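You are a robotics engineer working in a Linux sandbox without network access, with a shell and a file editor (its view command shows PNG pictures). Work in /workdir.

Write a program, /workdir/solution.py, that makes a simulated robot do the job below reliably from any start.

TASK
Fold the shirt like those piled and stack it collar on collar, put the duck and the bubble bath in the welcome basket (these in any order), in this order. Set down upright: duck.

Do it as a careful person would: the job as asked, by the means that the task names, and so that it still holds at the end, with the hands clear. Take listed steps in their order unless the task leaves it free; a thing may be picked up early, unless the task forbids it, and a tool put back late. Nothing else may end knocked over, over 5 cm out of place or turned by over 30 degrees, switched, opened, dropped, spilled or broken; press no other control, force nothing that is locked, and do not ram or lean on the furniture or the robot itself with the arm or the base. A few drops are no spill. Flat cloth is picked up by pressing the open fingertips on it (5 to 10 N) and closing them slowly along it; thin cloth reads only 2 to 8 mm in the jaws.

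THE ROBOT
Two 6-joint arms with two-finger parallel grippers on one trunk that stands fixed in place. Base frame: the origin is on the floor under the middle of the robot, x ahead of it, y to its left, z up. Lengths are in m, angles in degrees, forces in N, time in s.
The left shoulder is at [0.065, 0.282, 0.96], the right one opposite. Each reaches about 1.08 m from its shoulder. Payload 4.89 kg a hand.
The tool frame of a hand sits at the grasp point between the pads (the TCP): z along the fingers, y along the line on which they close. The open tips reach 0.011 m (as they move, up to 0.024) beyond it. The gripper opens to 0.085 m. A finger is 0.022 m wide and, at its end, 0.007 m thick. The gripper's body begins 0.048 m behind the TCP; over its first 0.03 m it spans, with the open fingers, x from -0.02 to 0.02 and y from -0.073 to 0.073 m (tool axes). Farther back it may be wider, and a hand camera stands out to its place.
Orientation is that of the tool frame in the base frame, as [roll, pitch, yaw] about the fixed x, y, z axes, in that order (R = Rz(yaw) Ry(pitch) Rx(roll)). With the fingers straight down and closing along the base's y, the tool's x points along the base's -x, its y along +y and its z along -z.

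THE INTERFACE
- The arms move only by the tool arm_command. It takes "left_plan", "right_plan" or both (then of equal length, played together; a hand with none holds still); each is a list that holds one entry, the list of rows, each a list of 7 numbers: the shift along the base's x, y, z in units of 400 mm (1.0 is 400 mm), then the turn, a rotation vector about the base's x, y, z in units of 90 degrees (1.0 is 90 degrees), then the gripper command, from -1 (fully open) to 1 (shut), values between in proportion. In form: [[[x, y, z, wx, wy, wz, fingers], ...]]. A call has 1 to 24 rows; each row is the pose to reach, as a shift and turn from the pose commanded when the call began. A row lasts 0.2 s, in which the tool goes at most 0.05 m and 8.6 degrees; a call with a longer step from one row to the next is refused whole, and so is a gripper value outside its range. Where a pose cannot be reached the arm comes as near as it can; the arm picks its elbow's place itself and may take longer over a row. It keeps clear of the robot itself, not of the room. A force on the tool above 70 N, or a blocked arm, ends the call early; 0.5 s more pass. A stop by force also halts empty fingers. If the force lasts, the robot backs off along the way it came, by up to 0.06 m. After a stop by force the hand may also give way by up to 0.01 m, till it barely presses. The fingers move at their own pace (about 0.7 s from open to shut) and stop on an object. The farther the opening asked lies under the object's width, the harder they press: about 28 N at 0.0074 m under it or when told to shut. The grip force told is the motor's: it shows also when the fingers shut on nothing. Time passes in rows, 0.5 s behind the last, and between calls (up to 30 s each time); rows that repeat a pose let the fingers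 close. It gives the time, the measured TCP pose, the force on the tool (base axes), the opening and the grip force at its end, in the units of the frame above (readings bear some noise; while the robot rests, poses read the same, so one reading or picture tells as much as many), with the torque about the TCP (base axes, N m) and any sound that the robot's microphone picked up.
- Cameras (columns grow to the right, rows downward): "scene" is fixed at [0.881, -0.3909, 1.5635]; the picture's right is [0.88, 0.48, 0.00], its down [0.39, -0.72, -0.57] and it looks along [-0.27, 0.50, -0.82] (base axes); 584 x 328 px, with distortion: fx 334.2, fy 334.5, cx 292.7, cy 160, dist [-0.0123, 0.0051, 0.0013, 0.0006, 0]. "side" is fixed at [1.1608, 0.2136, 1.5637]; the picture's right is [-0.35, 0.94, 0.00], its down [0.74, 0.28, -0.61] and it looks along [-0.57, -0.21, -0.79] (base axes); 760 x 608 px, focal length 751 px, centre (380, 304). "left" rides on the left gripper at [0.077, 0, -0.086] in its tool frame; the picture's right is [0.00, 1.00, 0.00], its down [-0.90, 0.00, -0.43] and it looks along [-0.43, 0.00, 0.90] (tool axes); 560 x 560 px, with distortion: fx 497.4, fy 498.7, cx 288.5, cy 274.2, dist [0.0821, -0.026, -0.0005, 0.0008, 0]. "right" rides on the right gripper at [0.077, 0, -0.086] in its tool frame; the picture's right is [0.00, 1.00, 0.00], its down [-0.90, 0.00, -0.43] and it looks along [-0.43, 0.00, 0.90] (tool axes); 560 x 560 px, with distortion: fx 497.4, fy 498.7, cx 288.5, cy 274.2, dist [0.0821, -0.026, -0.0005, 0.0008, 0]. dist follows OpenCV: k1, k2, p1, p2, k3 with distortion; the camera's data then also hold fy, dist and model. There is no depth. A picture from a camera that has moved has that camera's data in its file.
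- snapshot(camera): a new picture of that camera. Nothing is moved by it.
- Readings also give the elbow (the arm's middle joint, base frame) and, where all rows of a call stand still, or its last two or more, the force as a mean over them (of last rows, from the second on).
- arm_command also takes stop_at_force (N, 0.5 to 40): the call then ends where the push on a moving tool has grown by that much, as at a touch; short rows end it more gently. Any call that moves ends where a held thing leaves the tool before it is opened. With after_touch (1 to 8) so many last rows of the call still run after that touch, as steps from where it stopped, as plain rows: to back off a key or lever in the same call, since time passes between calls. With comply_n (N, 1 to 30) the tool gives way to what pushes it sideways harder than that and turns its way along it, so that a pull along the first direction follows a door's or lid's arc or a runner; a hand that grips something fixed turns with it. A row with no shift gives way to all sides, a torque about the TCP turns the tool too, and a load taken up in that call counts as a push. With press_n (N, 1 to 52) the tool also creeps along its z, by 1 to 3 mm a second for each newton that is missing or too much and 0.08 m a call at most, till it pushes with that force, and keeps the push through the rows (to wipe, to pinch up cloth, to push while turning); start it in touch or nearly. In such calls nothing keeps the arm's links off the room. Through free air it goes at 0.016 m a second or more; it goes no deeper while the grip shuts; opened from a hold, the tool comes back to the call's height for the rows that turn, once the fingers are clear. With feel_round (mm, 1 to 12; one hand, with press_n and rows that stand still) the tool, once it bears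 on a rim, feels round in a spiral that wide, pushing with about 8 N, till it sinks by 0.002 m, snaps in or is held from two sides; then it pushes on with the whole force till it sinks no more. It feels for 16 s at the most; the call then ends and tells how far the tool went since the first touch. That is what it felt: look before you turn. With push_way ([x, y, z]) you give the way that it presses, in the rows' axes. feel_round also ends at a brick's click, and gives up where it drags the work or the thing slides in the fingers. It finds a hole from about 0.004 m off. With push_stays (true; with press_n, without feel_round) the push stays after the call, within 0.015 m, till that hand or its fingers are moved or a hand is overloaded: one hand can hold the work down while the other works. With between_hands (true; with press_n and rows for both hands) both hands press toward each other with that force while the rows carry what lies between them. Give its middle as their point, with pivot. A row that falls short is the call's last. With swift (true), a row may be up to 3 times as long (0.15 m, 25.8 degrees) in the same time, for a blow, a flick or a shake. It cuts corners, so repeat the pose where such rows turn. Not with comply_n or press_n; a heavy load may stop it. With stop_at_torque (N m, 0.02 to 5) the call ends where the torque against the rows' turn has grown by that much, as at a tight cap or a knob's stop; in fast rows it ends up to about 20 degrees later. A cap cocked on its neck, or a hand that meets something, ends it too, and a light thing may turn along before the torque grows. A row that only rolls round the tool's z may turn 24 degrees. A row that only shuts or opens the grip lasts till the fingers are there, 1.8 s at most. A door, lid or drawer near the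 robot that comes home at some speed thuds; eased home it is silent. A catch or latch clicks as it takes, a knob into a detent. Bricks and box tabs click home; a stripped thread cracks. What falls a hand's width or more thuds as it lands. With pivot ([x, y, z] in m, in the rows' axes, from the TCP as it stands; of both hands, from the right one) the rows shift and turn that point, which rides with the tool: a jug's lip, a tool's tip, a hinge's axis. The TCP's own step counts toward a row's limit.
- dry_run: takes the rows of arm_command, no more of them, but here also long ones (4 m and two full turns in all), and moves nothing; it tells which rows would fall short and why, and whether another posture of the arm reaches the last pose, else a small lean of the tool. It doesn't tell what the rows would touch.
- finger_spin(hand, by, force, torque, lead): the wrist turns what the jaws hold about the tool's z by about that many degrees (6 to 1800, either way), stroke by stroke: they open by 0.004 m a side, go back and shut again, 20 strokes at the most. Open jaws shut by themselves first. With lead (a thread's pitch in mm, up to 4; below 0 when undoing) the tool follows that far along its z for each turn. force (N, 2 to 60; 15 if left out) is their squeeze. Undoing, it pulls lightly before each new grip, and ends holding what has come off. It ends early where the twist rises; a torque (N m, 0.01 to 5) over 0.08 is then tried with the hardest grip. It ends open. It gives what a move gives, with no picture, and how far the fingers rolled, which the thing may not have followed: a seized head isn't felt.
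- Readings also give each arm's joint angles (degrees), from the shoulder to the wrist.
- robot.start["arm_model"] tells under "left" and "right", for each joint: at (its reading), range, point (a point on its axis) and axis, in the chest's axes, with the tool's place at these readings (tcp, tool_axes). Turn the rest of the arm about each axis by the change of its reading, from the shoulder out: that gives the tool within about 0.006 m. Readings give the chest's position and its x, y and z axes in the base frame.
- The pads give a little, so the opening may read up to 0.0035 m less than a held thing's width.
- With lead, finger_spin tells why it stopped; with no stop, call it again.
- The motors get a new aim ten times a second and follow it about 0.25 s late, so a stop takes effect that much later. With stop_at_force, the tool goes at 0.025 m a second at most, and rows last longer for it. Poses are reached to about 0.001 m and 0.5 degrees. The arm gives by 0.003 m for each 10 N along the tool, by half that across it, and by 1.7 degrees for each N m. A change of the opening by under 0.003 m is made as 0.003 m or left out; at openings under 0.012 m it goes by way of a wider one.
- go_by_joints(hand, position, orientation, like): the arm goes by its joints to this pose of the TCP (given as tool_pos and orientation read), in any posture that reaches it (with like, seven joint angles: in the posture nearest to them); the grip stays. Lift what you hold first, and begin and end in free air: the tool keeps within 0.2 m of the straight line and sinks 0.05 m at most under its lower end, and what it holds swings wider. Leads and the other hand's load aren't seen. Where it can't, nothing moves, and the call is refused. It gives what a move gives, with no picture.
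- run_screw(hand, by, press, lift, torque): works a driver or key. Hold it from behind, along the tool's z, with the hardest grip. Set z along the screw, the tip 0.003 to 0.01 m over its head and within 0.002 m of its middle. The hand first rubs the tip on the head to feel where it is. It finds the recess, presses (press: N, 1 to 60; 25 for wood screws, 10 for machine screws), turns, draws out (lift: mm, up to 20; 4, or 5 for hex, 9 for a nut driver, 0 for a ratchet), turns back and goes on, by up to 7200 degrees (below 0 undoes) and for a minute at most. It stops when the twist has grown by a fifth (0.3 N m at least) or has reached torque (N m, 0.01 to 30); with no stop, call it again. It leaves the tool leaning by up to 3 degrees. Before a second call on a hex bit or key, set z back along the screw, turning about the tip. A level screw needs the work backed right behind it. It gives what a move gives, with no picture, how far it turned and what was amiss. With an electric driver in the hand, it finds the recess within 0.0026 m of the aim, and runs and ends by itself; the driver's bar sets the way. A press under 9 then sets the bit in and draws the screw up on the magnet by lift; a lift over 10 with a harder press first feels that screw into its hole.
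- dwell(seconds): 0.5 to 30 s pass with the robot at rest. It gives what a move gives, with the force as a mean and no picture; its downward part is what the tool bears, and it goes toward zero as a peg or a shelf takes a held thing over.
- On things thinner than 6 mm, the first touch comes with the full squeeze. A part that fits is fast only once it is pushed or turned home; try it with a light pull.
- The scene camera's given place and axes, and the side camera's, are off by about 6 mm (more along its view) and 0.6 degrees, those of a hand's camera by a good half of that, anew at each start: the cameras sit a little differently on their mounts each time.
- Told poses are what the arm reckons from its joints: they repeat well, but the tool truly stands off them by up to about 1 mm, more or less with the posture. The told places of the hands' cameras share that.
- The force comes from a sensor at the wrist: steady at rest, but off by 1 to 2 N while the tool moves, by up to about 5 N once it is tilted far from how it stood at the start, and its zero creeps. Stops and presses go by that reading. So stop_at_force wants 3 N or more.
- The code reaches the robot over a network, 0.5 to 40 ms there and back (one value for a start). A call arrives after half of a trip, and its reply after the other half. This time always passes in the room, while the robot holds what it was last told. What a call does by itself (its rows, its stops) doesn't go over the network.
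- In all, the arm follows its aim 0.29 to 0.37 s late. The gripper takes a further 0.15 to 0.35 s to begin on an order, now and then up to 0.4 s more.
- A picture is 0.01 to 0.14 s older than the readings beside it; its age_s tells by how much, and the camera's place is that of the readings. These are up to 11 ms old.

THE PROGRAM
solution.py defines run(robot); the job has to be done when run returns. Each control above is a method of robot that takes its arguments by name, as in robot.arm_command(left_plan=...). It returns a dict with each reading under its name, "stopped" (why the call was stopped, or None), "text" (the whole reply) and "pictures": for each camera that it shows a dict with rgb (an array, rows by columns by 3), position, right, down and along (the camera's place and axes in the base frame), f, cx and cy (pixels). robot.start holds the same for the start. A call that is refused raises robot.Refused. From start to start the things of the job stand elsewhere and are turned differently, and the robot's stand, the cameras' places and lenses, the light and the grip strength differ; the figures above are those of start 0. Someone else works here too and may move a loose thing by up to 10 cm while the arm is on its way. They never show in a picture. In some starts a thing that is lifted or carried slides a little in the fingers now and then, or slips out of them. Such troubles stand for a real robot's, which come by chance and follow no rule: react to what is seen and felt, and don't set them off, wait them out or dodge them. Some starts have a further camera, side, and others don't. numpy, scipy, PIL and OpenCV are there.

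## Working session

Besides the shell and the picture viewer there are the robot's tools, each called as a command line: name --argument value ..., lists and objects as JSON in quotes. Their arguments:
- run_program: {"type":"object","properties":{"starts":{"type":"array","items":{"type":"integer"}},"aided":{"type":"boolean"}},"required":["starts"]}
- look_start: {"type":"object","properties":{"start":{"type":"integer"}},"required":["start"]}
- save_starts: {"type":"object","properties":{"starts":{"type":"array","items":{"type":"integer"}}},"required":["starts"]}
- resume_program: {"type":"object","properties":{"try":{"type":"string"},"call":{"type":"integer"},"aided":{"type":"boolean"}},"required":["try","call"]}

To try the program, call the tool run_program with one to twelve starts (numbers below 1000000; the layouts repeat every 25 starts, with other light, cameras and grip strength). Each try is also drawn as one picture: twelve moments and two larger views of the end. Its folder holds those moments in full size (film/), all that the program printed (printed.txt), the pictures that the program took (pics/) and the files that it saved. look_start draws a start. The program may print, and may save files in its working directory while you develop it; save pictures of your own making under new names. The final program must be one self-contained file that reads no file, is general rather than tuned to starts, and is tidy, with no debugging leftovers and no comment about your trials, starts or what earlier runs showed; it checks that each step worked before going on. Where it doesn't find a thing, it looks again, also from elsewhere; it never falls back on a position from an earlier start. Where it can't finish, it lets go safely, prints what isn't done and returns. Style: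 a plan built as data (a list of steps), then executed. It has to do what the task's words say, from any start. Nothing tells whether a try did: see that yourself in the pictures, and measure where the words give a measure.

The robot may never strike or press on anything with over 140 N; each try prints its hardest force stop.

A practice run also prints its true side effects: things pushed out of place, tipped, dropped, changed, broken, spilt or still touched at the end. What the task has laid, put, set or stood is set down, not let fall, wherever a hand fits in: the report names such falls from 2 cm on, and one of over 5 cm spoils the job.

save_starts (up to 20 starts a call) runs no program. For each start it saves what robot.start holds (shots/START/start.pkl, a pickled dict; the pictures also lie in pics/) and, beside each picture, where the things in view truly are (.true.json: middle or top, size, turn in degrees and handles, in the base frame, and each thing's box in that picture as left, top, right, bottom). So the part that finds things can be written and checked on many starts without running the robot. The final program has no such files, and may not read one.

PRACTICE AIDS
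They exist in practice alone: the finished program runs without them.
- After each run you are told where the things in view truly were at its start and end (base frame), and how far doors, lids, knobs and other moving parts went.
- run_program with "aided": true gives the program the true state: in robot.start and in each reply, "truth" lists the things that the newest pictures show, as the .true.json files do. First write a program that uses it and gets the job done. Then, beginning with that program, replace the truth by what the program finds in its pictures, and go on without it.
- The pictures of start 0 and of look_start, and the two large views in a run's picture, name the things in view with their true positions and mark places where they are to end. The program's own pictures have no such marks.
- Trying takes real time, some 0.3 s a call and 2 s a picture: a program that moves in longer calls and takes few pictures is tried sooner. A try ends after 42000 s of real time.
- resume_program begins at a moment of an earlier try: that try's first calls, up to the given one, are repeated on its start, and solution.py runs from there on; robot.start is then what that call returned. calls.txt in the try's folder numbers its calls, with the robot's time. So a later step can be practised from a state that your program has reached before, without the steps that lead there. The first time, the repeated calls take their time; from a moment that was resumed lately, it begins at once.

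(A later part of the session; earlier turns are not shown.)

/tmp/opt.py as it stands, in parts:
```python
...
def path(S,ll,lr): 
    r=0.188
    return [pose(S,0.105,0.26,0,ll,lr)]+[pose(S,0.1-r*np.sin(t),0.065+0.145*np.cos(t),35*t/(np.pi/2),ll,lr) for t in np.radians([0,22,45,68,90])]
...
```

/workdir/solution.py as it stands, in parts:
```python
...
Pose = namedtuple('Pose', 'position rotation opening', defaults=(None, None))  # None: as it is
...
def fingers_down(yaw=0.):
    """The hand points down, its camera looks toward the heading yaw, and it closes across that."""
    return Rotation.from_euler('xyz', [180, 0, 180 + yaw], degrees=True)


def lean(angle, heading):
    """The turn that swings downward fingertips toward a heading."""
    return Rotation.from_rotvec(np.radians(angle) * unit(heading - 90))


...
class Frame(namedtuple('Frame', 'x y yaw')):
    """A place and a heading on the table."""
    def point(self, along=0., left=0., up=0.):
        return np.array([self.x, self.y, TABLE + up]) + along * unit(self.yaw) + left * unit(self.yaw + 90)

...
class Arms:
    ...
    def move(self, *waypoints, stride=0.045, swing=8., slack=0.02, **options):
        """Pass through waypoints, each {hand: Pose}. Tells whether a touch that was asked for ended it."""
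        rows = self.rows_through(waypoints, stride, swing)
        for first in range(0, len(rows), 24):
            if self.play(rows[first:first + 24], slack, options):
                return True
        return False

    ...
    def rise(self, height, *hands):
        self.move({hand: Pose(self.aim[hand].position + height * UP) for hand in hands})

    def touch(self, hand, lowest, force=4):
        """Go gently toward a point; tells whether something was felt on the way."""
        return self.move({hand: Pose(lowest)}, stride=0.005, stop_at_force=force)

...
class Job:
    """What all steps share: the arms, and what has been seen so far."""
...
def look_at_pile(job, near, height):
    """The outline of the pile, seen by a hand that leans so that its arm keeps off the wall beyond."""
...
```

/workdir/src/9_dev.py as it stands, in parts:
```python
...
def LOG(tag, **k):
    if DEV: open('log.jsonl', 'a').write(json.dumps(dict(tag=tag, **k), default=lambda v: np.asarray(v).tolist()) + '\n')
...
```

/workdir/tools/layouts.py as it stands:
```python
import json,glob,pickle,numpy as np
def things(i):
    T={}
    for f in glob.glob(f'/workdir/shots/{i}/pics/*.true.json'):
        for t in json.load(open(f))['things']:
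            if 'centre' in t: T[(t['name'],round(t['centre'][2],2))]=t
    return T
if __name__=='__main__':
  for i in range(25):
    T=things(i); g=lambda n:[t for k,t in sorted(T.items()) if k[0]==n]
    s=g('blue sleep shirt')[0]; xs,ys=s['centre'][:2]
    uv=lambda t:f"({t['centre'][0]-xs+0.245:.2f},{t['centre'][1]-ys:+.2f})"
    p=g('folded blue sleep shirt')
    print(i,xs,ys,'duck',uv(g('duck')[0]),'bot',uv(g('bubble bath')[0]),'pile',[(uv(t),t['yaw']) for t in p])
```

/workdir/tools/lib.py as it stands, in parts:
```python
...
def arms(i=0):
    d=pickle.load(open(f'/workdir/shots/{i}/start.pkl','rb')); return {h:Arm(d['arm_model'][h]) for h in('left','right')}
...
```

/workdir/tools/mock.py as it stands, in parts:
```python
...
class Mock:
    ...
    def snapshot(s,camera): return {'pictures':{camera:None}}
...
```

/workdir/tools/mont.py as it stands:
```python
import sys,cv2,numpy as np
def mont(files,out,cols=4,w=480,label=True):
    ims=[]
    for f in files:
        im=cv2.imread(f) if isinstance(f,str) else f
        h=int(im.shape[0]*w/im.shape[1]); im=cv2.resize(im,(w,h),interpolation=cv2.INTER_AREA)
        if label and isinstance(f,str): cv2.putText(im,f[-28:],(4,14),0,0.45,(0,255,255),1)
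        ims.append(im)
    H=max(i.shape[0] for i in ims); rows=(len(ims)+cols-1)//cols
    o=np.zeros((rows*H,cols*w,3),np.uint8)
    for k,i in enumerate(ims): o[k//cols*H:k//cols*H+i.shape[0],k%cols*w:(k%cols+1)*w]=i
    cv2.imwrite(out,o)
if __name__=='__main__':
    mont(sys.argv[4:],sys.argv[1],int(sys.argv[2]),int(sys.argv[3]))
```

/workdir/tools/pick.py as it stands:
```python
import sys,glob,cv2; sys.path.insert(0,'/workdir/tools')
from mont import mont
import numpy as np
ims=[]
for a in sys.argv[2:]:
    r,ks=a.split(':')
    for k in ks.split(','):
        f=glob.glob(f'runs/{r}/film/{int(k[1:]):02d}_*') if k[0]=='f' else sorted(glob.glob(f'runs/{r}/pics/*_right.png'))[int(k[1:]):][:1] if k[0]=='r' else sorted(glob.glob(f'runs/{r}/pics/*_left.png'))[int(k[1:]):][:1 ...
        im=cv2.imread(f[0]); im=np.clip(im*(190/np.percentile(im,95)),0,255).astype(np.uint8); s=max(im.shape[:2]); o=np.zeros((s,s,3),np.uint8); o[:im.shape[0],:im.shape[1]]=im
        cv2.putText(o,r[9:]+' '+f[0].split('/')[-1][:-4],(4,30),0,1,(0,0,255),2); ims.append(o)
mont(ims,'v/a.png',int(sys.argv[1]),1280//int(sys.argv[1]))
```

run_program --starts '[4051,4060,4062,4065,4066,4068,4069,4070,4073,4076,4085,4090]' --aided true

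```text
start 4051: the program ran to its end; ended at 119 s after 69 calls; force stops 0; side effects: none; picture: runs/040_start4051/film.png
truly, at the start (base frame, m): blue sleep shirt middle [0.895, -0.335, 0.742], its own corners (two of the hem, then the upper outer ends) [[0.685, -0.191, 0.742], [0.695, -0.492, 0.743], [1.004, -0.561, 0.743], [0.988, -0.101, 0.743]], the middle of its top edge [1.075, -0.329, 0.742], 100% lying open; duck middle [0.736, 0.114, 0.767], turned -62.0 degrees; welcome basket top [0.9, 0.065, 0.747], turned 0.0 degrees; bubble bath middle [0.719, 0.004, 0.786], turned 97.0 degrees; folded blue sleep shirt middle [0.79, -0.655, 0.77], turned -82.0 degrees; folded blue sleep shirt middle [0.797, -0.657, 0.75], turned -84.0 degrees
truly, at the end (base frame, m): blue sleep shirt middle [0.78, -0.641, 0.794], its own corners (two of the hem, then the upper outer ends) [[0.87, -0.578, 0.791], [0.869, -0.693, 0.789], [0.814, -0.637, 0.785], [0.817, -0.68, 0.798]], the middle of its top edge [0.87, -0.617, 0.782], 28% lying open; duck middle [0.736, 0.114, 0.767], turned -62.0 degrees; welcome basket top [0.9, 0.065, 0.747], turned 0.0 degrees; bubble bath middle [0.719, 0.004, 0.786], turned 97.0 degrees
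The shirt is on its pile; the duck and the bubble bath are in the basket.

start 4060: the program ran to its end; ended at 119 s after 68 calls; force stops 0; side effects: none; picture: runs/040_start4060/film.png
truly, at the start (base frame, m): blue sleep shirt middle [0.845, -0.285, 0.742], its own corners (two of the hem, then the upper outer ends) [[0.635, -0.141, 0.742], [0.645, -0.442, 0.743], [0.954, -0.511, 0.743], [0.938, -0.051, 0.743]], the middle of its top edge [1.025, -0.279, 0.742], 100% lying open; duck middle [0.683, 0.184, 0.767], turned 112.0 degrees; welcome basket top [0.85, 0.115, 0.747], turned 0.0 degrees; bubble bath middle [0.68, 0.038, 0.786], turned 104.0 degrees; welcome basket middle [0.85, 0.115, 0.775], turned 0.0 degrees; folded blue sleep shirt middle [0.757, -0.626, 0.77], turned -72.0 degrees; folded blue sleep shirt middle [0.764, -0.627, 0.75], turned -74.0 degrees
truly, at the end (base frame, m): blue sleep shirt middle [0.746, -0.62, 0.794], its own corners (two of the hem, then the upper outer ends) [[0.823, -0.574, 0.788], [0.845, -0.626, 0.787], [0.786, -0.605, 0.786], [0.799, -0.646, 0.794]], the middle of its top edge [0.839, -0.592, 0.782], 28% lying open; duck middle [0.683, 0.184, 0.767], turned 112.0 degrees; welcome basket top [0.85, 0.115, 0.747], turned 0.0 degrees; bubble bath middle [0.68, 0.038, 0.786], turned 104.0 degrees
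The shirt is on its pile; the duck and the bubble bath are in the basket.

start 4062: the program ran to its end; ended at 117 s after 66 calls; force stops 0; side effects: none; picture: runs/040_start4062/film.png
truly, at the start (base frame, m): blue sleep shirt middle [0.845, -0.185, 0.742], its own corners (two of the hem, then the upper outer ends) [[0.635, -0.041, 0.742], [0.645, -0.342, 0.743], [0.954, -0.411, 0.743], [0.938, 0.049, 0.743]], the middle of its top edge [1.025, -0.179, 0.742], 100% lying open; duck middle [0.663, 0.242, 0.767], turned 98.0 degrees; welcome basket top [0.85, 0.215, 0.747], turned 0.0 degrees; bubble bath middle [0.642, 0.161, 0.786], turned 108.0 degrees; welcome basket middle [0.85, 0.215, 0.775], turned 0.0 degrees
truly, at the end (base frame, m): blue sleep shirt middle [0.779, -0.524, 0.794], its own corners (two of the hem, then the upper outer ends) [[0.85, -0.517, 0.796], [0.844, -0.575, 0.791], [0.831, -0.51, 0.79], [0.822, -0.563, 0.794]], the middle of its top edge [0.882, -0.537, 0.782], 29% lying open; duck middle [0.663, 0.242, 0.767], turned 98.0 degrees; welcome basket top [0.85, 0.215, 0.747], turned 0.0 degrees; bubble bath middle [0.642, 0.161, 0.786], turned 108.0 degrees
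The shirt is on its pile; the duck and the bubble bath are in the basket.

start 4065: the program ran to its end; ended at 113 s after 66 calls; force stops 0; side effects: none; picture: runs/040_start4065/film.png
truly, at the start (base frame, m): blue sleep shirt middle [0.895, -0.185, 0.742], its own corners (two of the hem, then the upper outer ends) [[0.685, -0.041, 0.742], [0.695, -0.342, 0.743], [1.004, -0.411, 0.743], [0.988, 0.049, 0.743]], the middle of its top edge [1.075, -0.179, 0.742], 100% lying open; duck middle [0.745, 0.24, 0.767], turned 178.0 degrees; welcome basket top [0.9, 0.215, 0.747], turned 0.0 degrees; bubble bath middle [0.721, 0.131, 0.786], turned 128.0 degrees; folded blue sleep shirt middle [0.833, -0.543, 0.77], turned -89.0 degrees; folded blue sleep shirt middle [0.84, -0.549, 0.75], turned -92.0 degrees; welcome basket middle [0.9, 0.215, 0.775], turned 0.0 degrees
truly, at the end (base frame, m): blue sleep shirt middle [0.821, -0.537, 0.794], its own corners (two of the hem, then the upper outer ends) [[0.903, -0.513, 0.794], [0.895, -0.587, 0.791], [0.878, -0.573, 0.795], [0.865, -0.571, 0.803]], the middle of its top edge [0.922, -0.534, 0.783], 28% lying open; duck middle [0.745, 0.24, 0.767], turned 178.0 degrees; welcome basket top [0.9, 0.215, 0.747], turned 0.0 degrees; bubble bath middle [0.721, 0.131, 0.786], turned 128.0 degrees
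The shirt is on its pile; the duck and the bubble bath are in the basket.

start 4066: the program ran to its end; ended at 118 s after 66 calls; force stops 0; side effects: none; picture: runs/040_start4066/film.png
truly, at the start (base frame, m): blue sleep shirt middle [0.895, -0.135, 0.742], its own corners (two of the hem, then the upper outer ends) [[0.685, 0.009, 0.742], [0.695, -0.292, 0.743], [1.004, -0.361, 0.743], [0.988, 0.099, 0.743]], the middle of its top edge [1.075, -0.129, 0.742], 100% lying open; duck middle [0.749, 0.211, 0.767], turned -83.0 degrees; welcome basket top [0.9, 0.265, 0.747], turned 0.0 degrees; bubble bath middle [0.745, 0.371, 0.786], turned -9.0 degrees
truly, at the end (base frame, m): blue sleep shirt middle [0.815, -0.482, 0.794], its own corners (two of the hem, then the upper outer ends) [[0.88, -0.426, 0.792], [0.913, -0.492, 0.788], [0.864, -0.47, 0.786], [0.87, -0.508, 0.796]], the middle of its top edge [0.903, -0.429, 0.783], 28% lying open; duck middle [0.749, 0.211, 0.767], turned -83.0 degrees; welcome basket top [0.9, 0.265, 0.747], turned 0.0 degrees; bubble bath middle [0.745, 0.371, 0.786], turned -9.0 degrees
The shirt is on its pile; the duck and the bubble bath are in the basket.

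start 4068: the program ran to its end; ended at 112 s after 66 calls; force stops 0; side effects: none; picture: runs/040_start4068/film.png
truly, at the start (base frame, m): blue sleep shirt middle [0.845, -0.185, 0.742], its own corners (two of the hem, then the upper outer ends) [[0.635, -0.041, 0.742], [0.645, -0.342, 0.743], [0.954, -0.411, 0.743], [0.938, 0.049, 0.743]], the middle of its top edge [1.025, -0.179, 0.742], 100% lying open; duck middle [0.683, 0.263, 0.767], turned 123.0 degrees; welcome basket top [0.85, 0.215, 0.747], turned 0.0 degrees; bubble bath middle [0.689, 0.096, 0.786], turned -93.0 degrees; welcome basket middle [0.85, 0.215, 0.775], turned 0.0 degrees
truly, at the end (base frame, m): blue sleep shirt middle [0.755, -0.505, 0.794], its own corners (two of the hem, then the upper outer ends) [[0.835, -0.488, 0.793], [0.834, -0.555, 0.789], [0.81, -0.533, 0.787], [0.793, -0.55, 0.802]], the middle of its top edge [0.857, -0.499, 0.782], 28% lying open; duck middle [0.683, 0.263, 0.767], turned 123.0 degrees; welcome basket top [0.85, 0.215, 0.747], turned 0.0 degrees; bubble bath middle [0.689, 0.096, 0.786], turned -93.0 degrees
The shirt is on its pile; the duck and the bubble bath are in the basket.

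start 4069: the program ran to its end; ended at 116 s after 66 calls; force stops 0; side effects: none; picture: runs/040_start4069/film.png
truly, at the start (base frame, m): blue sleep shirt middle [0.845, -0.185, 0.742], its own corners (two of the hem, then the upper outer ends) [[0.635, -0.041, 0.742], [0.645, -0.342, 0.743], [0.954, -0.411, 0.743], [0.938, 0.049, 0.743]], the middle of its top edge [1.025, -0.179, 0.742], 100% lying open; duck middle [0.694, 0.272, 0.767], turned 102.0 degrees; welcome basket top [0.85, 0.215, 0.747], turned 0.0 degrees; bubble bath middle [0.656, 0.198, 0.786], turned 6.0 degrees; welcome basket middle [0.85, 0.215, 0.775], turned 0.0 degrees; folded blue sleep shirt middle [0.768, -0.507, 0.77], turned -88.0 degrees; folded blue sleep shirt middle [0.775, -0.513, 0.75], turned -91.0 degrees
truly, at the end (base frame, m): blue sleep shirt middle [0.753, -0.505, 0.794], its own corners (two of the hem, then the upper outer ends) [[0.828, -0.453, 0.793], [0.833, -0.551, 0.791], [0.81, -0.533, 0.792], [0.8, -0.539, 0.802]], the middle of its top edge [0.859, -0.495, 0.782], 29% lying open; duck middle [0.694, 0.272, 0.767], turned 102.0 degrees; welcome basket top [0.85, 0.215, 0.747], turned 0.0 degrees; bubble bath middle [0.656, 0.198, 0.786], turned 6.0 degrees
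The shirt is on its pile; the duck and the bubble bath are in the basket.

start 4070: the program ran to its end; ended at 116 s after 69 calls; force stops 0; side effects: none; picture: runs/040_start4070/film.png
truly, at the start (base frame, m): blue sleep shirt middle [0.845, -0.335, 0.742], its own corners (two of the hem, then the upper outer ends) [[0.635, -0.191, 0.742], [0.645, -0.492, 0.743], [0.954, -0.561, 0.743], [0.938, -0.101, 0.743]], the middle of its top edge [1.025, -0.329, 0.742], 100% lying open; duck middle [0.663, 0.153, 0.767], turned -59.0 degrees; welcome basket top [0.85, 0.065, 0.747], turned 0.0 degrees; bubble bath middle [0.688, 0.037, 0.786], turned 165.0 degrees; welcome basket middle [0.85, 0.065, 0.775], turned 0.0 degrees
truly, at the end (base frame, m): blue sleep shirt middle [0.749, -0.68, 0.793], its own corners (two of the hem, then the upper outer ends) [[0.831, -0.65, 0.795], [0.834, -0.719, 0.786], [0.798, -0.697, 0.787], [0.793, -0.716, 0.8]], the middle of its top edge [0.85, -0.679, 0.782], 28% lying open; duck middle [0.663, 0.153, 0.767], turned -59.0 degrees; welcome basket top [0.85, 0.065, 0.747], turned 0.0 degrees; bubble bath middle [0.688, 0.037, 0.786], turned 165.0 degrees
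The shirt is on its pile; the duck and the bubble bath are in the basket.

start 4073: the program ran to its end; ended at 119 s after 68 calls; force stops 0; side effects: none; picture: runs/040_start4073/film.png
truly, at the start (base frame, m): blue sleep shirt middle [0.895, -0.285, 0.742], its own corners (two of the hem, then the upper outer ends) [[0.685, -0.141, 0.742], [0.695, -0.442, 0.743], [1.004, -0.511, 0.743], [0.988, -0.051, 0.743]], the middle of its top edge [1.075, -0.279, 0.742], 100% lying open; duck middle [0.725, 0.205, 0.767], turned -166.0 degrees; welcome basket top [0.9, 0.115, 0.747], turned 0.0 degrees; bubble bath middle [0.732, 0.123, 0.786], turned -94.0 degrees; welcome basket middle [0.9, 0.115, 0.775], turned 0.0 degrees
truly, at the end (base frame, m): blue sleep shirt middle [0.854, -0.629, 0.793], its own corners (two of the hem, then the upper outer ends) [[0.965, -0.603, 0.786], [0.926, -0.693, 0.787], [0.895, -0.666, 0.787], [0.867, -0.686, 0.802]], the middle of its top edge [0.951, -0.655, 0.782], 28% lying open; duck middle [0.725, 0.205, 0.767], turned -166.0 degrees; welcome basket top [0.9, 0.115, 0.747], turned 0.0 degrees; bubble bath middle [0.732, 0.123, 0.786], turned -94.0 degrees
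The shirt is on its pile; the duck and the bubble bath are in the basket.

start 4076: the program ran to its end; ended at 119 s after 68 calls; force stops 0; side effects: none; picture: runs/040_start4076/film.png
truly, at the start (base frame, m): blue sleep shirt middle [0.895, -0.335, 0.742], its own corners (two of the hem, then the upper outer ends) [[0.685, -0.191, 0.742], [0.695, -0.492, 0.743], [1.004, -0.561, 0.743], [0.988, -0.101, 0.743]], the middle of its top edge [1.075, -0.329, 0.742], 100% lying open; duck middle [0.736, 0.114, 0.767], turned -62.0 degrees; welcome basket top [0.9, 0.065, 0.747], turned 0.0 degrees; bubble bath middle [0.719, 0.004, 0.786], turned 97.0 degrees
truly, at the end (base frame, m): blue sleep shirt middle [0.776, -0.655, 0.793], its own corners (two of the hem, then the upper outer ends) [[0.849, -0.565, 0.788], [0.865, -0.681, 0.787], [0.826, -0.658, 0.786], [0.82, -0.685, 0.796]], the middle of its top edge [0.878, -0.639, 0.782], 29% lying open; duck middle [0.736, 0.114, 0.767], turned -62.0 degrees; welcome basket top [0.9, 0.065, 0.747], turned 0.0 degrees; bubble bath middle [0.719, 0.004, 0.786], turned 97.0 degrees
The shirt is on its pile; the duck and the bubble bath are in the basket.

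start 4085: the program ran to its end; ended at 119 s after 68 calls; force stops 0; side effects: none; picture: runs/040_start4085/film.png
truly, at the start (base frame, m): blue sleep shirt middle [0.845, -0.285, 0.742], its own corners (two of the hem, then the upper outer ends) [[0.635, -0.141, 0.742], [0.645, -0.442, 0.743], [0.954, -0.511, 0.743], [0.938, -0.051, 0.743]], the middle of its top edge [1.025, -0.279, 0.742], 100% lying open; duck middle [0.683, 0.184, 0.767], turned 112.0 degrees; welcome basket top [0.85, 0.115, 0.747], turned 0.0 degrees; bubble bath middle [0.68, 0.038, 0.786], turned 104.0 degrees; welcome basket middle [0.85, 0.115, 0.775], turned 0.0 degrees
truly, at the end (base frame, m): blue sleep shirt middle [0.748, -0.624, 0.793], its own corners (two of the hem, then the upper outer ends) [[0.828, -0.569, 0.793], [0.843, -0.642, 0.791], [0.794, -0.61, 0.786], [0.797, -0.647, 0.804]], the middle of its top edge [0.837, -0.584, 0.789], 28% lying open; duck middle [0.683, 0.184, 0.767], turned 112.0 degrees; welcome basket top [0.85, 0.115, 0.747], turned 0.0 degrees; bubble bath middle [0.68, 0.038, 0.786], turned 104.0 degrees
The shirt is on its pile; the duck and the bubble bath are in the basket.

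start 4090: the program ran to its end; ended at 120 s after 66 calls; force stops 0; side effects: none; picture: runs/040_start4090/film.png
truly, at the start (base frame, m): blue sleep shirt middle [0.895, -0.185, 0.742], its own corners (two of the hem, then the upper outer ends) [[0.685, -0.041, 0.742], [0.695, -0.342, 0.743], [1.004, -0.411, 0.743], [0.988, 0.049, 0.743]], the middle of its top edge [1.075, -0.179, 0.742], 100% lying open; duck middle [0.745, 0.24, 0.767], turned 178.0 degrees; welcome basket top [0.9, 0.215, 0.747], turned 0.0 degrees; bubble bath middle [0.721, 0.131, 0.786], turned 128.0 degrees
truly, at the end (base frame, m): blue sleep shirt middle [0.815, -0.537, 0.794], its own corners (two of the hem, then the upper outer ends) [[0.882, -0.513, 0.79], [0.878, -0.577, 0.791], [0.87, -0.54, 0.789], [0.851, -0.58, 0.806]], the middle of its top edge [0.921, -0.536, 0.782], 29% lying open; duck middle [0.745, 0.24, 0.767], turned 178.0 degrees; welcome basket top [0.9, 0.215, 0.747], turned 0.0 degrees; bubble bath middle [0.721, 0.131, 0.786], turned 128.0 degrees
The shirt is on its pile; the duck and the bubble bath are in the basket.
```

```bash
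cd /workdir && python3 tools/rep.py ni 040 | cut -c1-220
```

```text
040:4051 {a0:0.11,a1:0.112} strip 182 w6,7 seen 196x195 C 83,86 70,-84 -81,85 -93,-82 neck 80,3 hem 89,41 64,-71 top 39
040:4060 {a0:0.12,a1:0.12,h1:0.255} strip 171 w7,7 seen 201x185 C 84,79 83,-87 -90,78 -90,-84 neck 90,-6 hem 80,16 85,-40 top 38
040:4062 {a0:0.11,a1:0.112,m:0.188,end:-.92} strip 176 w7,7 seen 209x193 C 77,84 78,-96 -93,77 -97,-84 neck 90,-1 hem 55,13 59,-45 top 37
040:4065 {a0:0.11,a1:0.112} strip 172 w7,8 seen 202x180 C 75,89 81,-76 -100,80 -101,-85 neck 84,4 hem 64,24 59,-50 top 36
040:4066 {a0:0.12,a1:0.12,h1:0.255} strip 172 w7,8 seen 209x178 C 85,81 89,-78 -91,77 -83,-82 neck 94,3 hem 75,17 73,-57 top 37
040:4068 {a0:0.11,a1:0.112,m:0.188,end:-.92} strip 170 w7,7 seen 200x173 C 75,86 84,-74 -97,78 -99,-87 neck 86,5 hem 64,15 65,-52 top 35
040:4069 {a0:0.11,a1:0.112} strip 173 w6,7 seen 208x188 C 84,82 76,-94 -88,76 -97,-78 neck 93,-2 hem 64,42 64,-56 top 41
040:4070 {a0:0.12,a1:0.12,h1:0.255} strip 172 w7,7 seen 204x180 C 70,94 85,-71 -100,80 -104,-81 neck 85,4 hem 66,33 69,-36 top 41
040:4073 {a0:0.11,a1:0.112,m:0.188,end:-.92} strip 173 w7,7 seen 203x186 C 68,97 84,-79 -90,73 -99,-86 neck 88,2 hem 85,56 76,-42 top 39
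040:4076 {a0:0.11,a1:0.112} strip 164 w7,8 seen 204x189 C 65,94 93,-78 -92,68 -95,-84 neck 89,-6 hem 74,72 69,-45 top 41
040:4085 {a0:0.12,a1:0.12,h1:0.255} strip 173 w8,7 seen 200x184 C 75,84 68,-100 -85,81 -100,-82 neck 86,0 hem 83,18 71,-56 top 33
040:4090 {a0:0.11,a1:0.112,m:0.188,end:-.92} strip 173 w8,8 seen 210x178 C 84,83 95,-73 -96,70 -95,-86 neck 93,0 hem 54,22 51,-42 top 39
```

View /workdir/v/a.png

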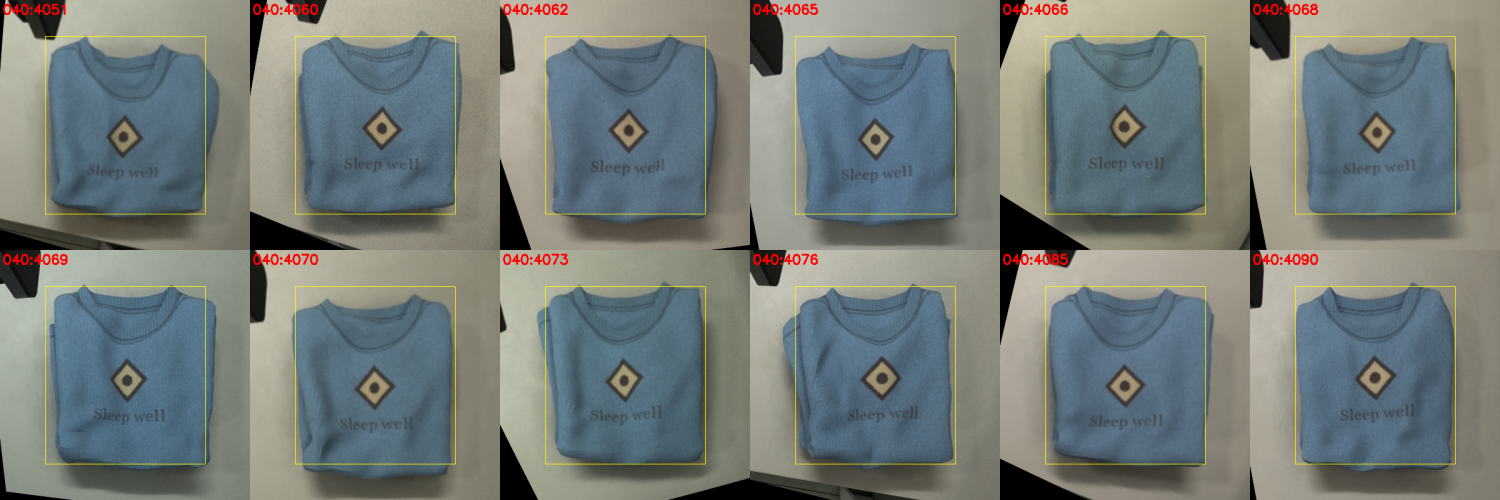

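```bash
cd /workdir && python3 tools/strip2.py 040_start4051 040_start4076 039_start4026 040_start4073 040_start4062 040_start4085 && python3 - <<'E'
import json
for r in ('040_start4051','040_start4076','039_start4026','040_start4073'):
    L=[json.loads(l) for l in open(f'runs/{r}/log.jsonl')]
    i=[k for k,e in enumerate(L) if e['tag']=='strip'][0]; j=[k for k,e in enumerate(L) if e['tag']=='shirt'][-1]
    import numpy as np
    print(r,np.round(L[j]['shirt'][0],4),np.round(L[j]['shirt'][1:],3), L[i]['shirt'][0]['own_corners'])
    for e in L[j:i]:
        if e['tag']=='c' and (e['o'] or e.get('l',[0,0,1])[2]<0.8): print('  ',e['n'],e['o'][:1],*[(h,np.round(e[h][:3],3).tolist(),np.round(e[h][3:6],0).tolist(),e[h][6]) for h in 'lr' if h in e])
E
```

```text
040_start4051 [ 0.6922 -0.3436  1.5   ] [0.386 0.296] [[0.663, -0.206, 0.742], [0.666, -0.289, 0.742], [0.945, -0.177, 0.741], [0.965, -0.28, 0.754]]
   3 [] ('l', [0.715, -0.26, 0.786], [-0.0, 0.0, 1.0], 0.0295) ('r', [1.046, -0.256, 0.785], [1.0, 1.0, -1.0], 0.0304)
   9 ['stop_at_force'] ('l', [0.715, -0.26, 0.768], [-0.0, 0.0, 2.0], 0.0295)
   9 ['stop_at_force'] ('r', [1.045, -0.256, 0.767], [1.0, 1.0, 1.0], 0.0304)
   4 ['press_n'] ('l', [0.716, -0.26, 0.768], [-0.0, 1.0, 7.0], 0.0029) ('r', [1.046, -0.257, 0.767], [0.0, 1.0, 8.0], 0.0023)
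   21 [] ('l', [0.683, -0.15, 0.77], [0.0, -0.0, 2.0], 0.0029) ('r', [1.016, -0.149, 0.769], [1.0, 0.0, 2.0], 0.0023)
   1 [] ('l', [0.682, -0.15, 0.77], [-1.0, 0.0, 3.0], 0.0301) ('r', [1.016, -0.149, 0.768], [1.0, 1.0, 0.0], 0.0304)
040_start4076 [ 0.6915 -0.3372  2.5   ] [0.39  0.298] [[0.659, -0.196, 0.744], [0.663, -0.246, 0.741], [0.926, -0.198, 0.741], [0.963, -0.268, 0.752]]
   3 [] ('l', [0.713, -0.252, 0.785], [0.0, 1.0, 0.0], 0.0304) ('r', [1.043, -0.244, 0.785], [0.0, 1.0, -0.0], 0.0304)
   9 ['stop_at_force'] ('l', [0.713, -0.253, 0.768], [0.0, 1.0, 2.0], 0.0304)
   9 ['stop_at_force'] ('r', [1.043, -0.244, 0.769], [0.0, 1.0, 0.0], 0.0304)
   4 ['press_n'] ('l', [0.713, -0.254, 0.769], [1.0, -0.0, 6.0], 0.0044) ('r', [1.043, -0.243, 0.769], [-2.0, 2.0, 7.0], 0.0044)
   21 [] ('l', [0.682, -0.147, 0.769], [1.0, 1.0, 1.0], 0.0044) ('r', [1.016, -0.147, 0.773], [-0.0, 2.0, -0.0], 0.004)
   1 [] ('l', [0.682, -0.146, 0.77], [1.0, -0.0, 3.0], 0.0308) ('r', [1.016, -0.147, 0.773], [0.0, 2.0, -1.0], 0.03)
039_start4026 [ 0.682  -0.3443  2.5   ] [0.396 0.304] [[0.67, -0.207, 0.742], [0.671, -0.262, 0.741], [0.945, -0.174, 0.741], [0.97, -0.279, 0.752]]
   3 [] ('l', [0.704, -0.26, 0.785], [0.0, 1.0, -0.0], 0.0301) ('r', [1.034, -0.252, 0.785], [1.0, -3.0, 1.0], 0.0304)
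   9 ['stop_at_force'] ('l', [0.704, -0.26, 0.768], [0.0, 1.0, 1.0], 0.0301)
   9 ['stop_at_force'] ('r', [1.034, -0.252, 0.768], [1.0, -2.0, 3.0], 0.0304)
   4 ['press_n'] ('l', [0.704, -0.261, 0.769], [0.0, 2.0, 7.0], 0.0029) ('r', [1.034, -0.252, 0.768], [0.0, -3.0, 6.0], 0.0029)
   21 [] ('l', [0.678, -0.15, 0.77], [-0.0, -0.0, 1.0], 0.0029) ('r', [1.012, -0.149, 0.771], [0.0, -4.0, 5.0], 0.0029)
   1 [] ('l', [0.678, -0.15, 0.77], [-1.0, 0.0, 4.0], 0.0301) ('r', [1.012, -0.148, 0.77], [1.0, -3.0, 3.0], 0.0294)
040_start4073 [ 0.6976 -0.2947  2.    ] [0.392 0.3  ] [[0.657, -0.187, 0.742], [0.662, -0.244, 0.741], [0.931, -0.157, 0.741], [0.963, -0.26, 0.752]]
   3 [] ('l', [0.72, -0.211, 0.785], [-0.0, -0.0, 1.0], 0.03) ('r', [1.05, -0.204, 0.785], [-2.0, 3.0, 3.0], 0.03)
   9 ['stop_at_force'] ('l', [0.72, -0.211, 0.768], [0.0, -1.0, 2.0], 0.03)
   9 ['stop_at_force'] ('r', [1.05, -0.204, 0.767], [-2.0, 2.0, 4.0], 0.03)
   4 ['press_n'] ('l', [0.72, -0.212, 0.768], [-1.0, -1.0, 7.0], 0.0043) ('r', [1.049, -0.205, 0.767], [-2.0, 2.0, 7.0], 0.0043)
   21 [] ('l', [0.686, -0.129, 0.77], [0.0, -0.0, 2.0], 0.0043) ('r', [1.02, -0.13, 0.772], [-2.0, 1.0, 4.0], 0.0043)
   1 [] ('l', [0.686, -0.129, 0.77], [0.0, -0.0, 4.0], 0.0304) ('r', [1.02, -0.13, 0.772], [-2.0, 2.0, 3.0], 0.0304)
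```

View /workdir/v/a.png

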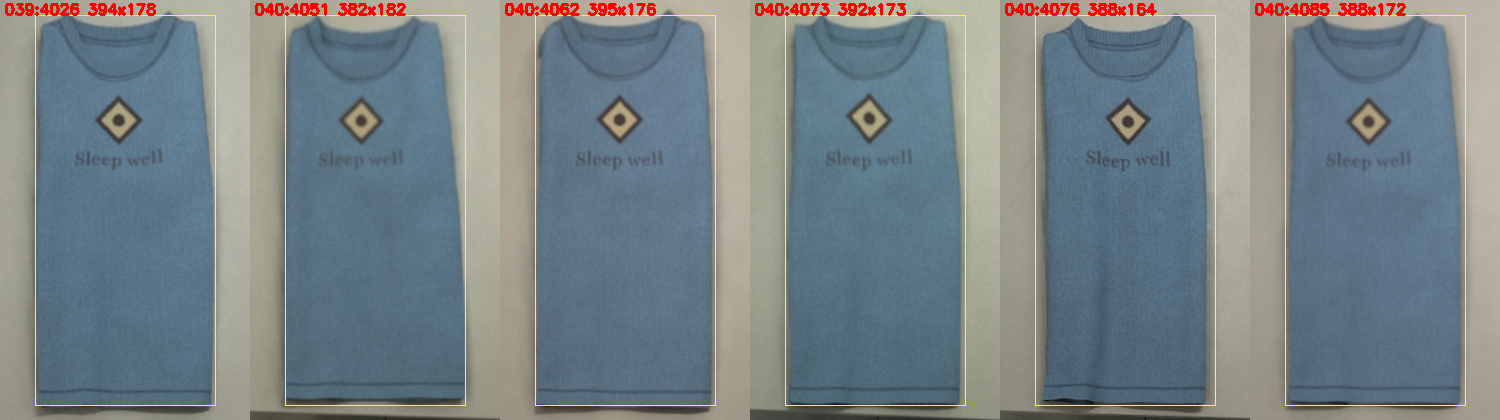

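```bash
cd /workdir && grep snapshot runs/039_start4041/calls.txt | tr '\n' ';' ; python3 - <<'E'
import json
L=[json.loads(l) for l in open('runs/039_start4041/log.jsonl')]
for e in L:
    if e['tag']=='stack': print(e['seen'],e['slabs'],e['shirt'][0]['top_z'],e['shirt'][0]['corners'])
E
cp solution.py q/sol_040.py
cat src/[1-8]*.py src/9_dev.py > solution.py; cat >> solution.py <<'E'

def run(robot):
    global DEV
    DEV = True; LOG('P', v={})
    job = Job(robot); arms = job.arms; p = arms.aim['right'].position
    job.pile = look_at_pile(job, Frame(p[0] + 0.01, p[1] - 0.05, 0.), 0.055).centre; F = job.pile
    def hand(along, left, up): return {'right': Pose(F.point(along, left, up), lean(0, F.yaw - 90) * fingers_down(F.yaw + 0), 0.06)}
    for spots in ([(-0.07, 0.04), (-0.07, -0.04)], [(-0.085, 0.0), (-0.05, 0.04), (-0.05, -0.04)]):
        for a, l in spots:
            arms.move(hand(a, l, 0.16), hand(a, l, 0.11))
            arms.touch('right', F.point(a, l, 0.04), force=3)
            arms.move(*[{'right': Pose(None)}] * 8, press_n=10, push_way=[0, 0, -1]); print(a, l, arms.aim['right'].position[2])
            arms.rise(0.05, 'right')
        look_at_pile(job, F, 0.055)
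        t = [t for t in robot.snapshot(camera='right')['truth'] if t['name'] == 'blue sleep shirt'][0]; print(t['top_z'], t['centre'], t['corners'])
E
```

```text
3 2.9 s snapshot;5 4.2 s snapshot;7 5.1 s snapshot;10 6.8 s snapshot;12 7.7 s snapshot;26 43.8 s snapshot;27 43.9 s snapshot;29 46.3 s snapshot;30 46.4 s snapshot;37 62.4 s snapshot;38 62.5 s snapshot;50 94.9 s snapshot;51 95.0 s snapshot;58 110.5 s snapshot;59 110.6 s snapshot;[0.7019199615350387, -0.30111687719574715, 13.984865590859627, 0.20192401711311841, 0.17502184836326515] [[0.714, -0.302, 12.0], [0.721, -0.304, 9.0]] 0.819 [[0.778, -0.202, 0.789], [0.607, -0.24, 0.804], [0.629, -0.401, 0.8], [0.812, -0.357, 0.798]]
[0.8165606239608065, -0.4785248440881489, 33.0, 0.20983416961892493, 0.17924920423088336] [[0.824, -0.474, 30.0], [0.831, -0.477, 27.0]] 0.826 [[0.85, -0.361, 0.785], [0.705, -0.456, 0.802], [0.778, -0.599, 0.803], [0.939, -0.499, 0.797]]
```

resume_program --try "039_start4041" --call 59 --aided true

```text
start 4041: the program crashed; ended at 113 s after 4 calls; force stops 0; side effects: none; picture: runs/041_start4041/film.png
truly, at the start (base frame, m): blue sleep shirt middle [0.895, -0.135, 0.742], its own corners (two of the hem, then the upper outer ends) [[0.685, 0.009, 0.742], [0.695, -0.292, 0.743], [1.004, -0.361, 0.743], [0.988, 0.099, 0.743]], the middle of its top edge [1.075, -0.129, 0.742], 100% lying open; duck middle [0.749, 0.211, 0.767], turned -83.0 degrees; welcome basket top [0.9, 0.265, 0.747], turned 0.0 degrees; bubble bath middle [0.745, 0.371, 0.786], turned -9.0 degrees
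truly, at the end (base frame, m): blue sleep shirt middle [0.81, -0.485, 0.794], its own corners (two of the hem, then the upper outer ends) [[0.859, -0.421, 0.791], [0.895, -0.487, 0.789], [0.864, -0.481, 0.786], [0.867, -0.494, 0.802]], the middle of its top edge [0.899, -0.426, 0.782], 29% lying open; duck middle [0.749, 0.211, 0.767], turned -83.0 degrees; welcome basket top [0.9, 0.265, 0.747], turned 0.0 degrees; bubble bath middle [0.745, 0.371, 0.786], turned -9.0 degrees; folded blue sleep shirt middle [0.824, -0.474, 0.77], turned -60.0 degrees; folded blue sleep shirt middle [0.831, -0.477, 0.75], turned -63.0 degrees
Traceback (most recent call last):
  File "solution.py", line 949, in run
    arms.move(hand(a, l, 0.16), hand(a, l, 0.11))
    ~~~~~~~~~^^^^^^^^^^^^^^^^^^^^^^^^^^^^^^^^^^^^
  File "solution.py", line 109, in move
    if self.play(rows[first:first + 24], slack, options):
       ~~~~~~~~~^^^^^^^^^^^^^^^^^^^^^^^^^^^^^^^^^^^^^^^^
  File "solution.py", line 912, in play
    return _play(self, rows, slack, options)
  File "solution.py", line 143, in play
    raise Failed(stopped)
<run_path>.Failed: stopped in row 5 (right hand): the arm was blocked; the commanded pose is now the measured one
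```

```bash
cd /workdir && python3 tools/pick.py 3 041_start4041:dev_stack0,dev_stack1,dev_stack2
```

```text
Traceback (most recent call last):
  File "/workdir/tools/pick.py", line 9, in <module>
    im=cv2.imread(f[0]); im=np.clip(im*(190/np.percentile(im,95)),0,255).astype(np.uint8); s=max(im.shape[:2]); o=np.zeros((s,s,3),np.uint8); o[:im.shape[0],:im.shape[1]]=im
                  ~^^^
IndexError: list index out of range
```

View /workdir/v/a.png

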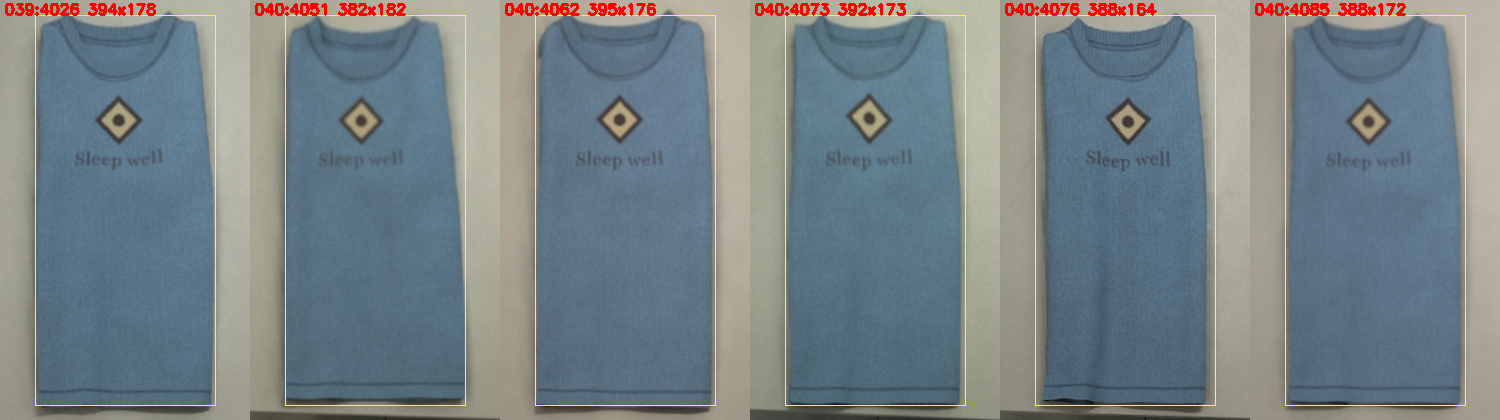

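```bash
cd /workdir && sed -i 's/lean(0, F.yaw - 90) \* fingers_down(F.yaw + 0), 0.06)/lean(25, F.yaw - 90) * fingers_down(F.yaw + 90), 0.03)/' solution.py && grep -c "F.yaw + 90), 0.03" solution.py
```

```text
1
```

resume_program --try "039_start4041" --call 59 --aided true

```text
start 4041: the program crashed; ended at 123 s after 8 calls; force stops 0; side effects: none; picture: runs/042_start4041/film.png
truly, at the start (base frame, m): blue sleep shirt middle [0.895, -0.135, 0.742], its own corners (two of the hem, then the upper outer ends) [[0.685, 0.009, 0.742], [0.695, -0.292, 0.743], [1.004, -0.361, 0.743], [0.988, 0.099, 0.743]], the middle of its top edge [1.075, -0.129, 0.742], 100% lying open; duck middle [0.749, 0.211, 0.767], turned -83.0 degrees; welcome basket top [0.9, 0.265, 0.747], turned 0.0 degrees; bubble bath middle [0.745, 0.371, 0.786], turned -9.0 degrees
truly, at the end (base frame, m): blue sleep shirt middle [0.81, -0.485, 0.794], its own corners (two of the hem, then the upper outer ends) [[0.859, -0.421, 0.791], [0.895, -0.487, 0.789], [0.864, -0.481, 0.786], [0.867, -0.494, 0.802]], the middle of its top edge [0.899, -0.426, 0.782], 29% lying open; duck middle [0.749, 0.211, 0.767], turned -83.0 degrees; welcome basket top [0.9, 0.265, 0.747], turned 0.0 degrees; bubble bath middle [0.745, 0.371, 0.786], turned -9.0 degrees; folded blue sleep shirt middle [0.824, -0.474, 0.77], turned -60.0 degrees; folded blue sleep shirt middle [0.831, -0.477, 0.75], turned -63.0 degrees
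-0.07 0.04 0.8131
Traceback (most recent call last):
  File "solution.py", line 949, in run
    arms.move(hand(a, l, 0.16), hand(a, l, 0.11))
    ~~~~~~~~~^^^^^^^^^^^^^^^^^^^^^^^^^^^^^^^^^^^^
  File "solution.py", line 109, in move
    if self.play(rows[first:first + 24], slack, options):
       ~~~~~~~~~^^^^^^^^^^^^^^^^^^^^^^^^^^^^^^^^^^^^^^^^
  File "solution.py", line 912, in play
    return _play(self, rows, slack, options)
  File "solution.py", line 143, in play
    raise Failed(stopped)
<run_path>.Failed: stopped in row 3 (right hand): the arm was blocked; the commanded pose is now the measured one
```

```bash
cd /workdir && python3 tools/pick.py 3 042_start4041:dev_stack0,dev_stack1,dev_stack2
```

```text
Traceback (most recent call last):
  File "/workdir/tools/pick.py", line 9, in <module>
    im=cv2.imread(f[0]); im=np.clip(im*(190/np.percentile(im,95)),0,255).astype(np.uint8); s=max(im.shape[:2]); o=np.zeros((s,s,3),np.uint8); o[:im.shape[0],:im.shape[1]]=im
                  ~^^^
IndexError: list index out of range
```

View /workdir/v/a.png

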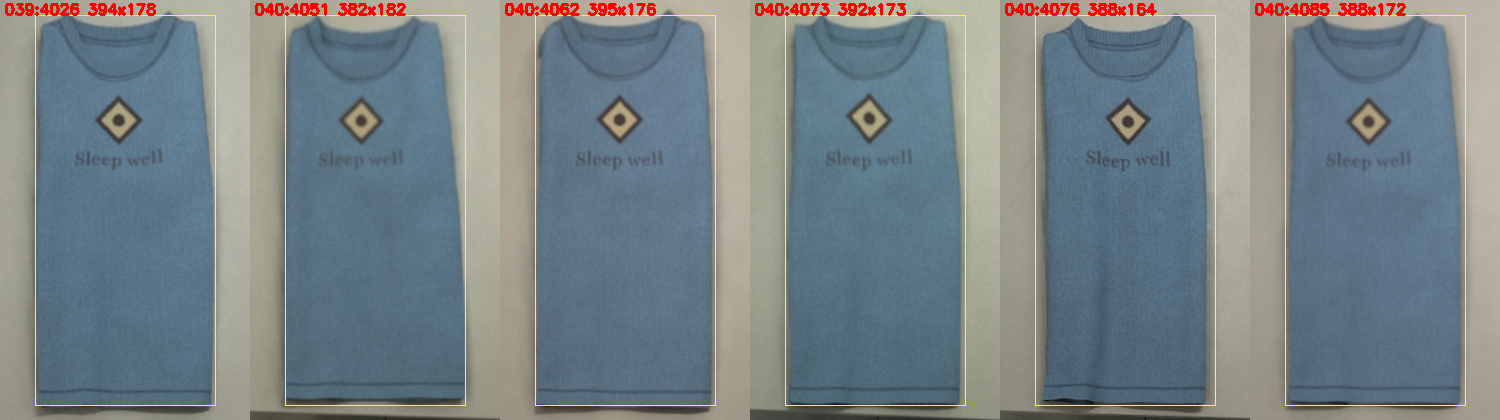

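resume_program --try "039_start4041" --call 51 --aided true

```text
start 4041: the program ran to its end; ended at 142 s after 31 calls; force stops 0; side effects: shirt pile was pushed out of place; picture: runs/043_start4041/film.png
truly, at the start (base frame, m): blue sleep shirt middle [0.895, -0.135, 0.742], its own corners (two of the hem, then the upper outer ends) [[0.685, 0.009, 0.742], [0.695, -0.292, 0.743], [1.004, -0.361, 0.743], [0.988, 0.099, 0.743]], the middle of its top edge [1.075, -0.129, 0.742], 100% lying open; duck middle [0.749, 0.211, 0.767], turned -83.0 degrees; welcome basket top [0.9, 0.265, 0.747], turned 0.0 degrees; bubble bath middle [0.745, 0.371, 0.786], turned -9.0 degrees
truly, at the end (base frame, m): blue sleep shirt middle [0.691, -0.304, 0.794], its own corners (two of the hem, then the upper outer ends) [[0.761, -0.259, 0.787], [0.775, -0.335, 0.788], [0.747, -0.319, 0.787], [0.743, -0.333, 0.801]], the middle of its top edge [0.79, -0.274, 0.782], 29% lying open; duck middle [0.749, 0.211, 0.767], turned -83.0 degrees; welcome basket top [0.9, 0.265, 0.747], turned 0.0 degrees; bubble bath middle [0.745, 0.371, 0.786], turned -9.0 degrees; folded blue sleep shirt middle [0.713, -0.301, 0.77], turned -78.0 degrees; folded blue sleep shirt middle [0.72, -0.303, 0.75], turned -81.0 degrees
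-0.07 0.04 0.8113
-0.07 -0.04 0.812
0.818 [0.694, -0.304, 0.795] [[0.777, -0.202, 0.788], [0.603, -0.24, 0.804], [0.624, -0.404, 0.794], [0.811, -0.358, 0.798]]
-0.085 0.0 0.8043
-0.05 0.04 0.8144
-0.05 -0.04 0.8136
0.815 [0.691, -0.304, 0.794] [[0.766, -0.195, 0.783], [0.597, -0.245, 0.808], [0.623, -0.404, 0.793], [0.808, -0.354, 0.8]]
```

```bash
cd /workdir && python3 tools/pick.py 3 043_start4041:dev_stack0,dev_stack1,dev_stack2
```

```text
(no output)
```

```bash
cd /workdir && python3 - <<'E'
import json,glob,sys,numpy as np
sys.path.insert(0,'tools')
from layouts import things
def loc(F,p): d=np.array(p[:2])-F[:2]; c,s=np.cos(np.radians(F[2])),np.sin(np.radians(F[2])); return np.array([c*d[0]+s*d[1],-s*d[0]+c*d[1]])*1000
rows=[]
for r in sorted(glob.glob('runs/039*')+glob.glob('runs/040*')):
    n=int(r.split('start')[1]); L=[json.loads(l) for l in open(r+'/log.jsonl')]; g=lambda t:[e for e in L if e['tag']==t]
    xs,ys=[t for k,t in things(n%25).items() if k[0]=='blue sleep shirt'][0]['centre'][:2]
    h=g('shirt')[-1]['shirt'][0]; T=np.array([xs-0.205,ys-0.0065,1.9]); e0=loc(T,h); e1=e0[1]+350*np.radians(h[2]-1.9)
    st=g('stack')[-1]; F=np.array(st['slabs'][0]); t=st['shirt'][0]; C=sorted([loc(F,c) for c in t['corners']],key=lambda c:(c[0]<0,c[1]<0))
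    wr=[e['r'][6] for e in L if e['tag']=='c' and 'press_n' in e['o'] and 'l' in e][0]
    rows.append([e0[0],e0[1],e1,1000*wr,1000*g('strip')[-1]['seen'][4],C[0][1],C[1][1],loc(F,t['neck'])[1],1000*st['seen'][4],1000*st['seen'][3]]); 
R=np.array(rows); np.set_printoptions(precision=2,suppress=True,linewidth=150)
print('along latHem latSh wR strip CL CR neck W L'); print(R.mean(0)); print(R.std(0)); print(np.corrcoef(R.T)[:5])
E
```

```text
along latHem latSh wR strip CL CR neck W L
[ -0.15  -0.7   -0.6    3.62 172.79  86.01 -83.36  -1.27 183.95 204.87]
[3.43 2.46 3.17 0.81 3.19 5.28 7.51 5.81 5.44 4.82]
[[ 1.   -0.17 -0.15  0.28 -0.25 -0.01 -0.05 -0.01  0.02 -0.67]
 [-0.17  1.    0.8   0.29 -0.18  0.04  0.08 -0.35  0.04  0.2 ]
 [-0.15  0.8   1.    0.23 -0.39  0.13  0.14 -0.44 -0.01  0.21]
 [ 0.28  0.29  0.23  1.   -0.24 -0.04 -0.18 -0.23  0.05  0.11]
 [-0.25 -0.18 -0.39 -0.24  1.   -0.31 -0.32  0.07  0.34  0.28]]
```

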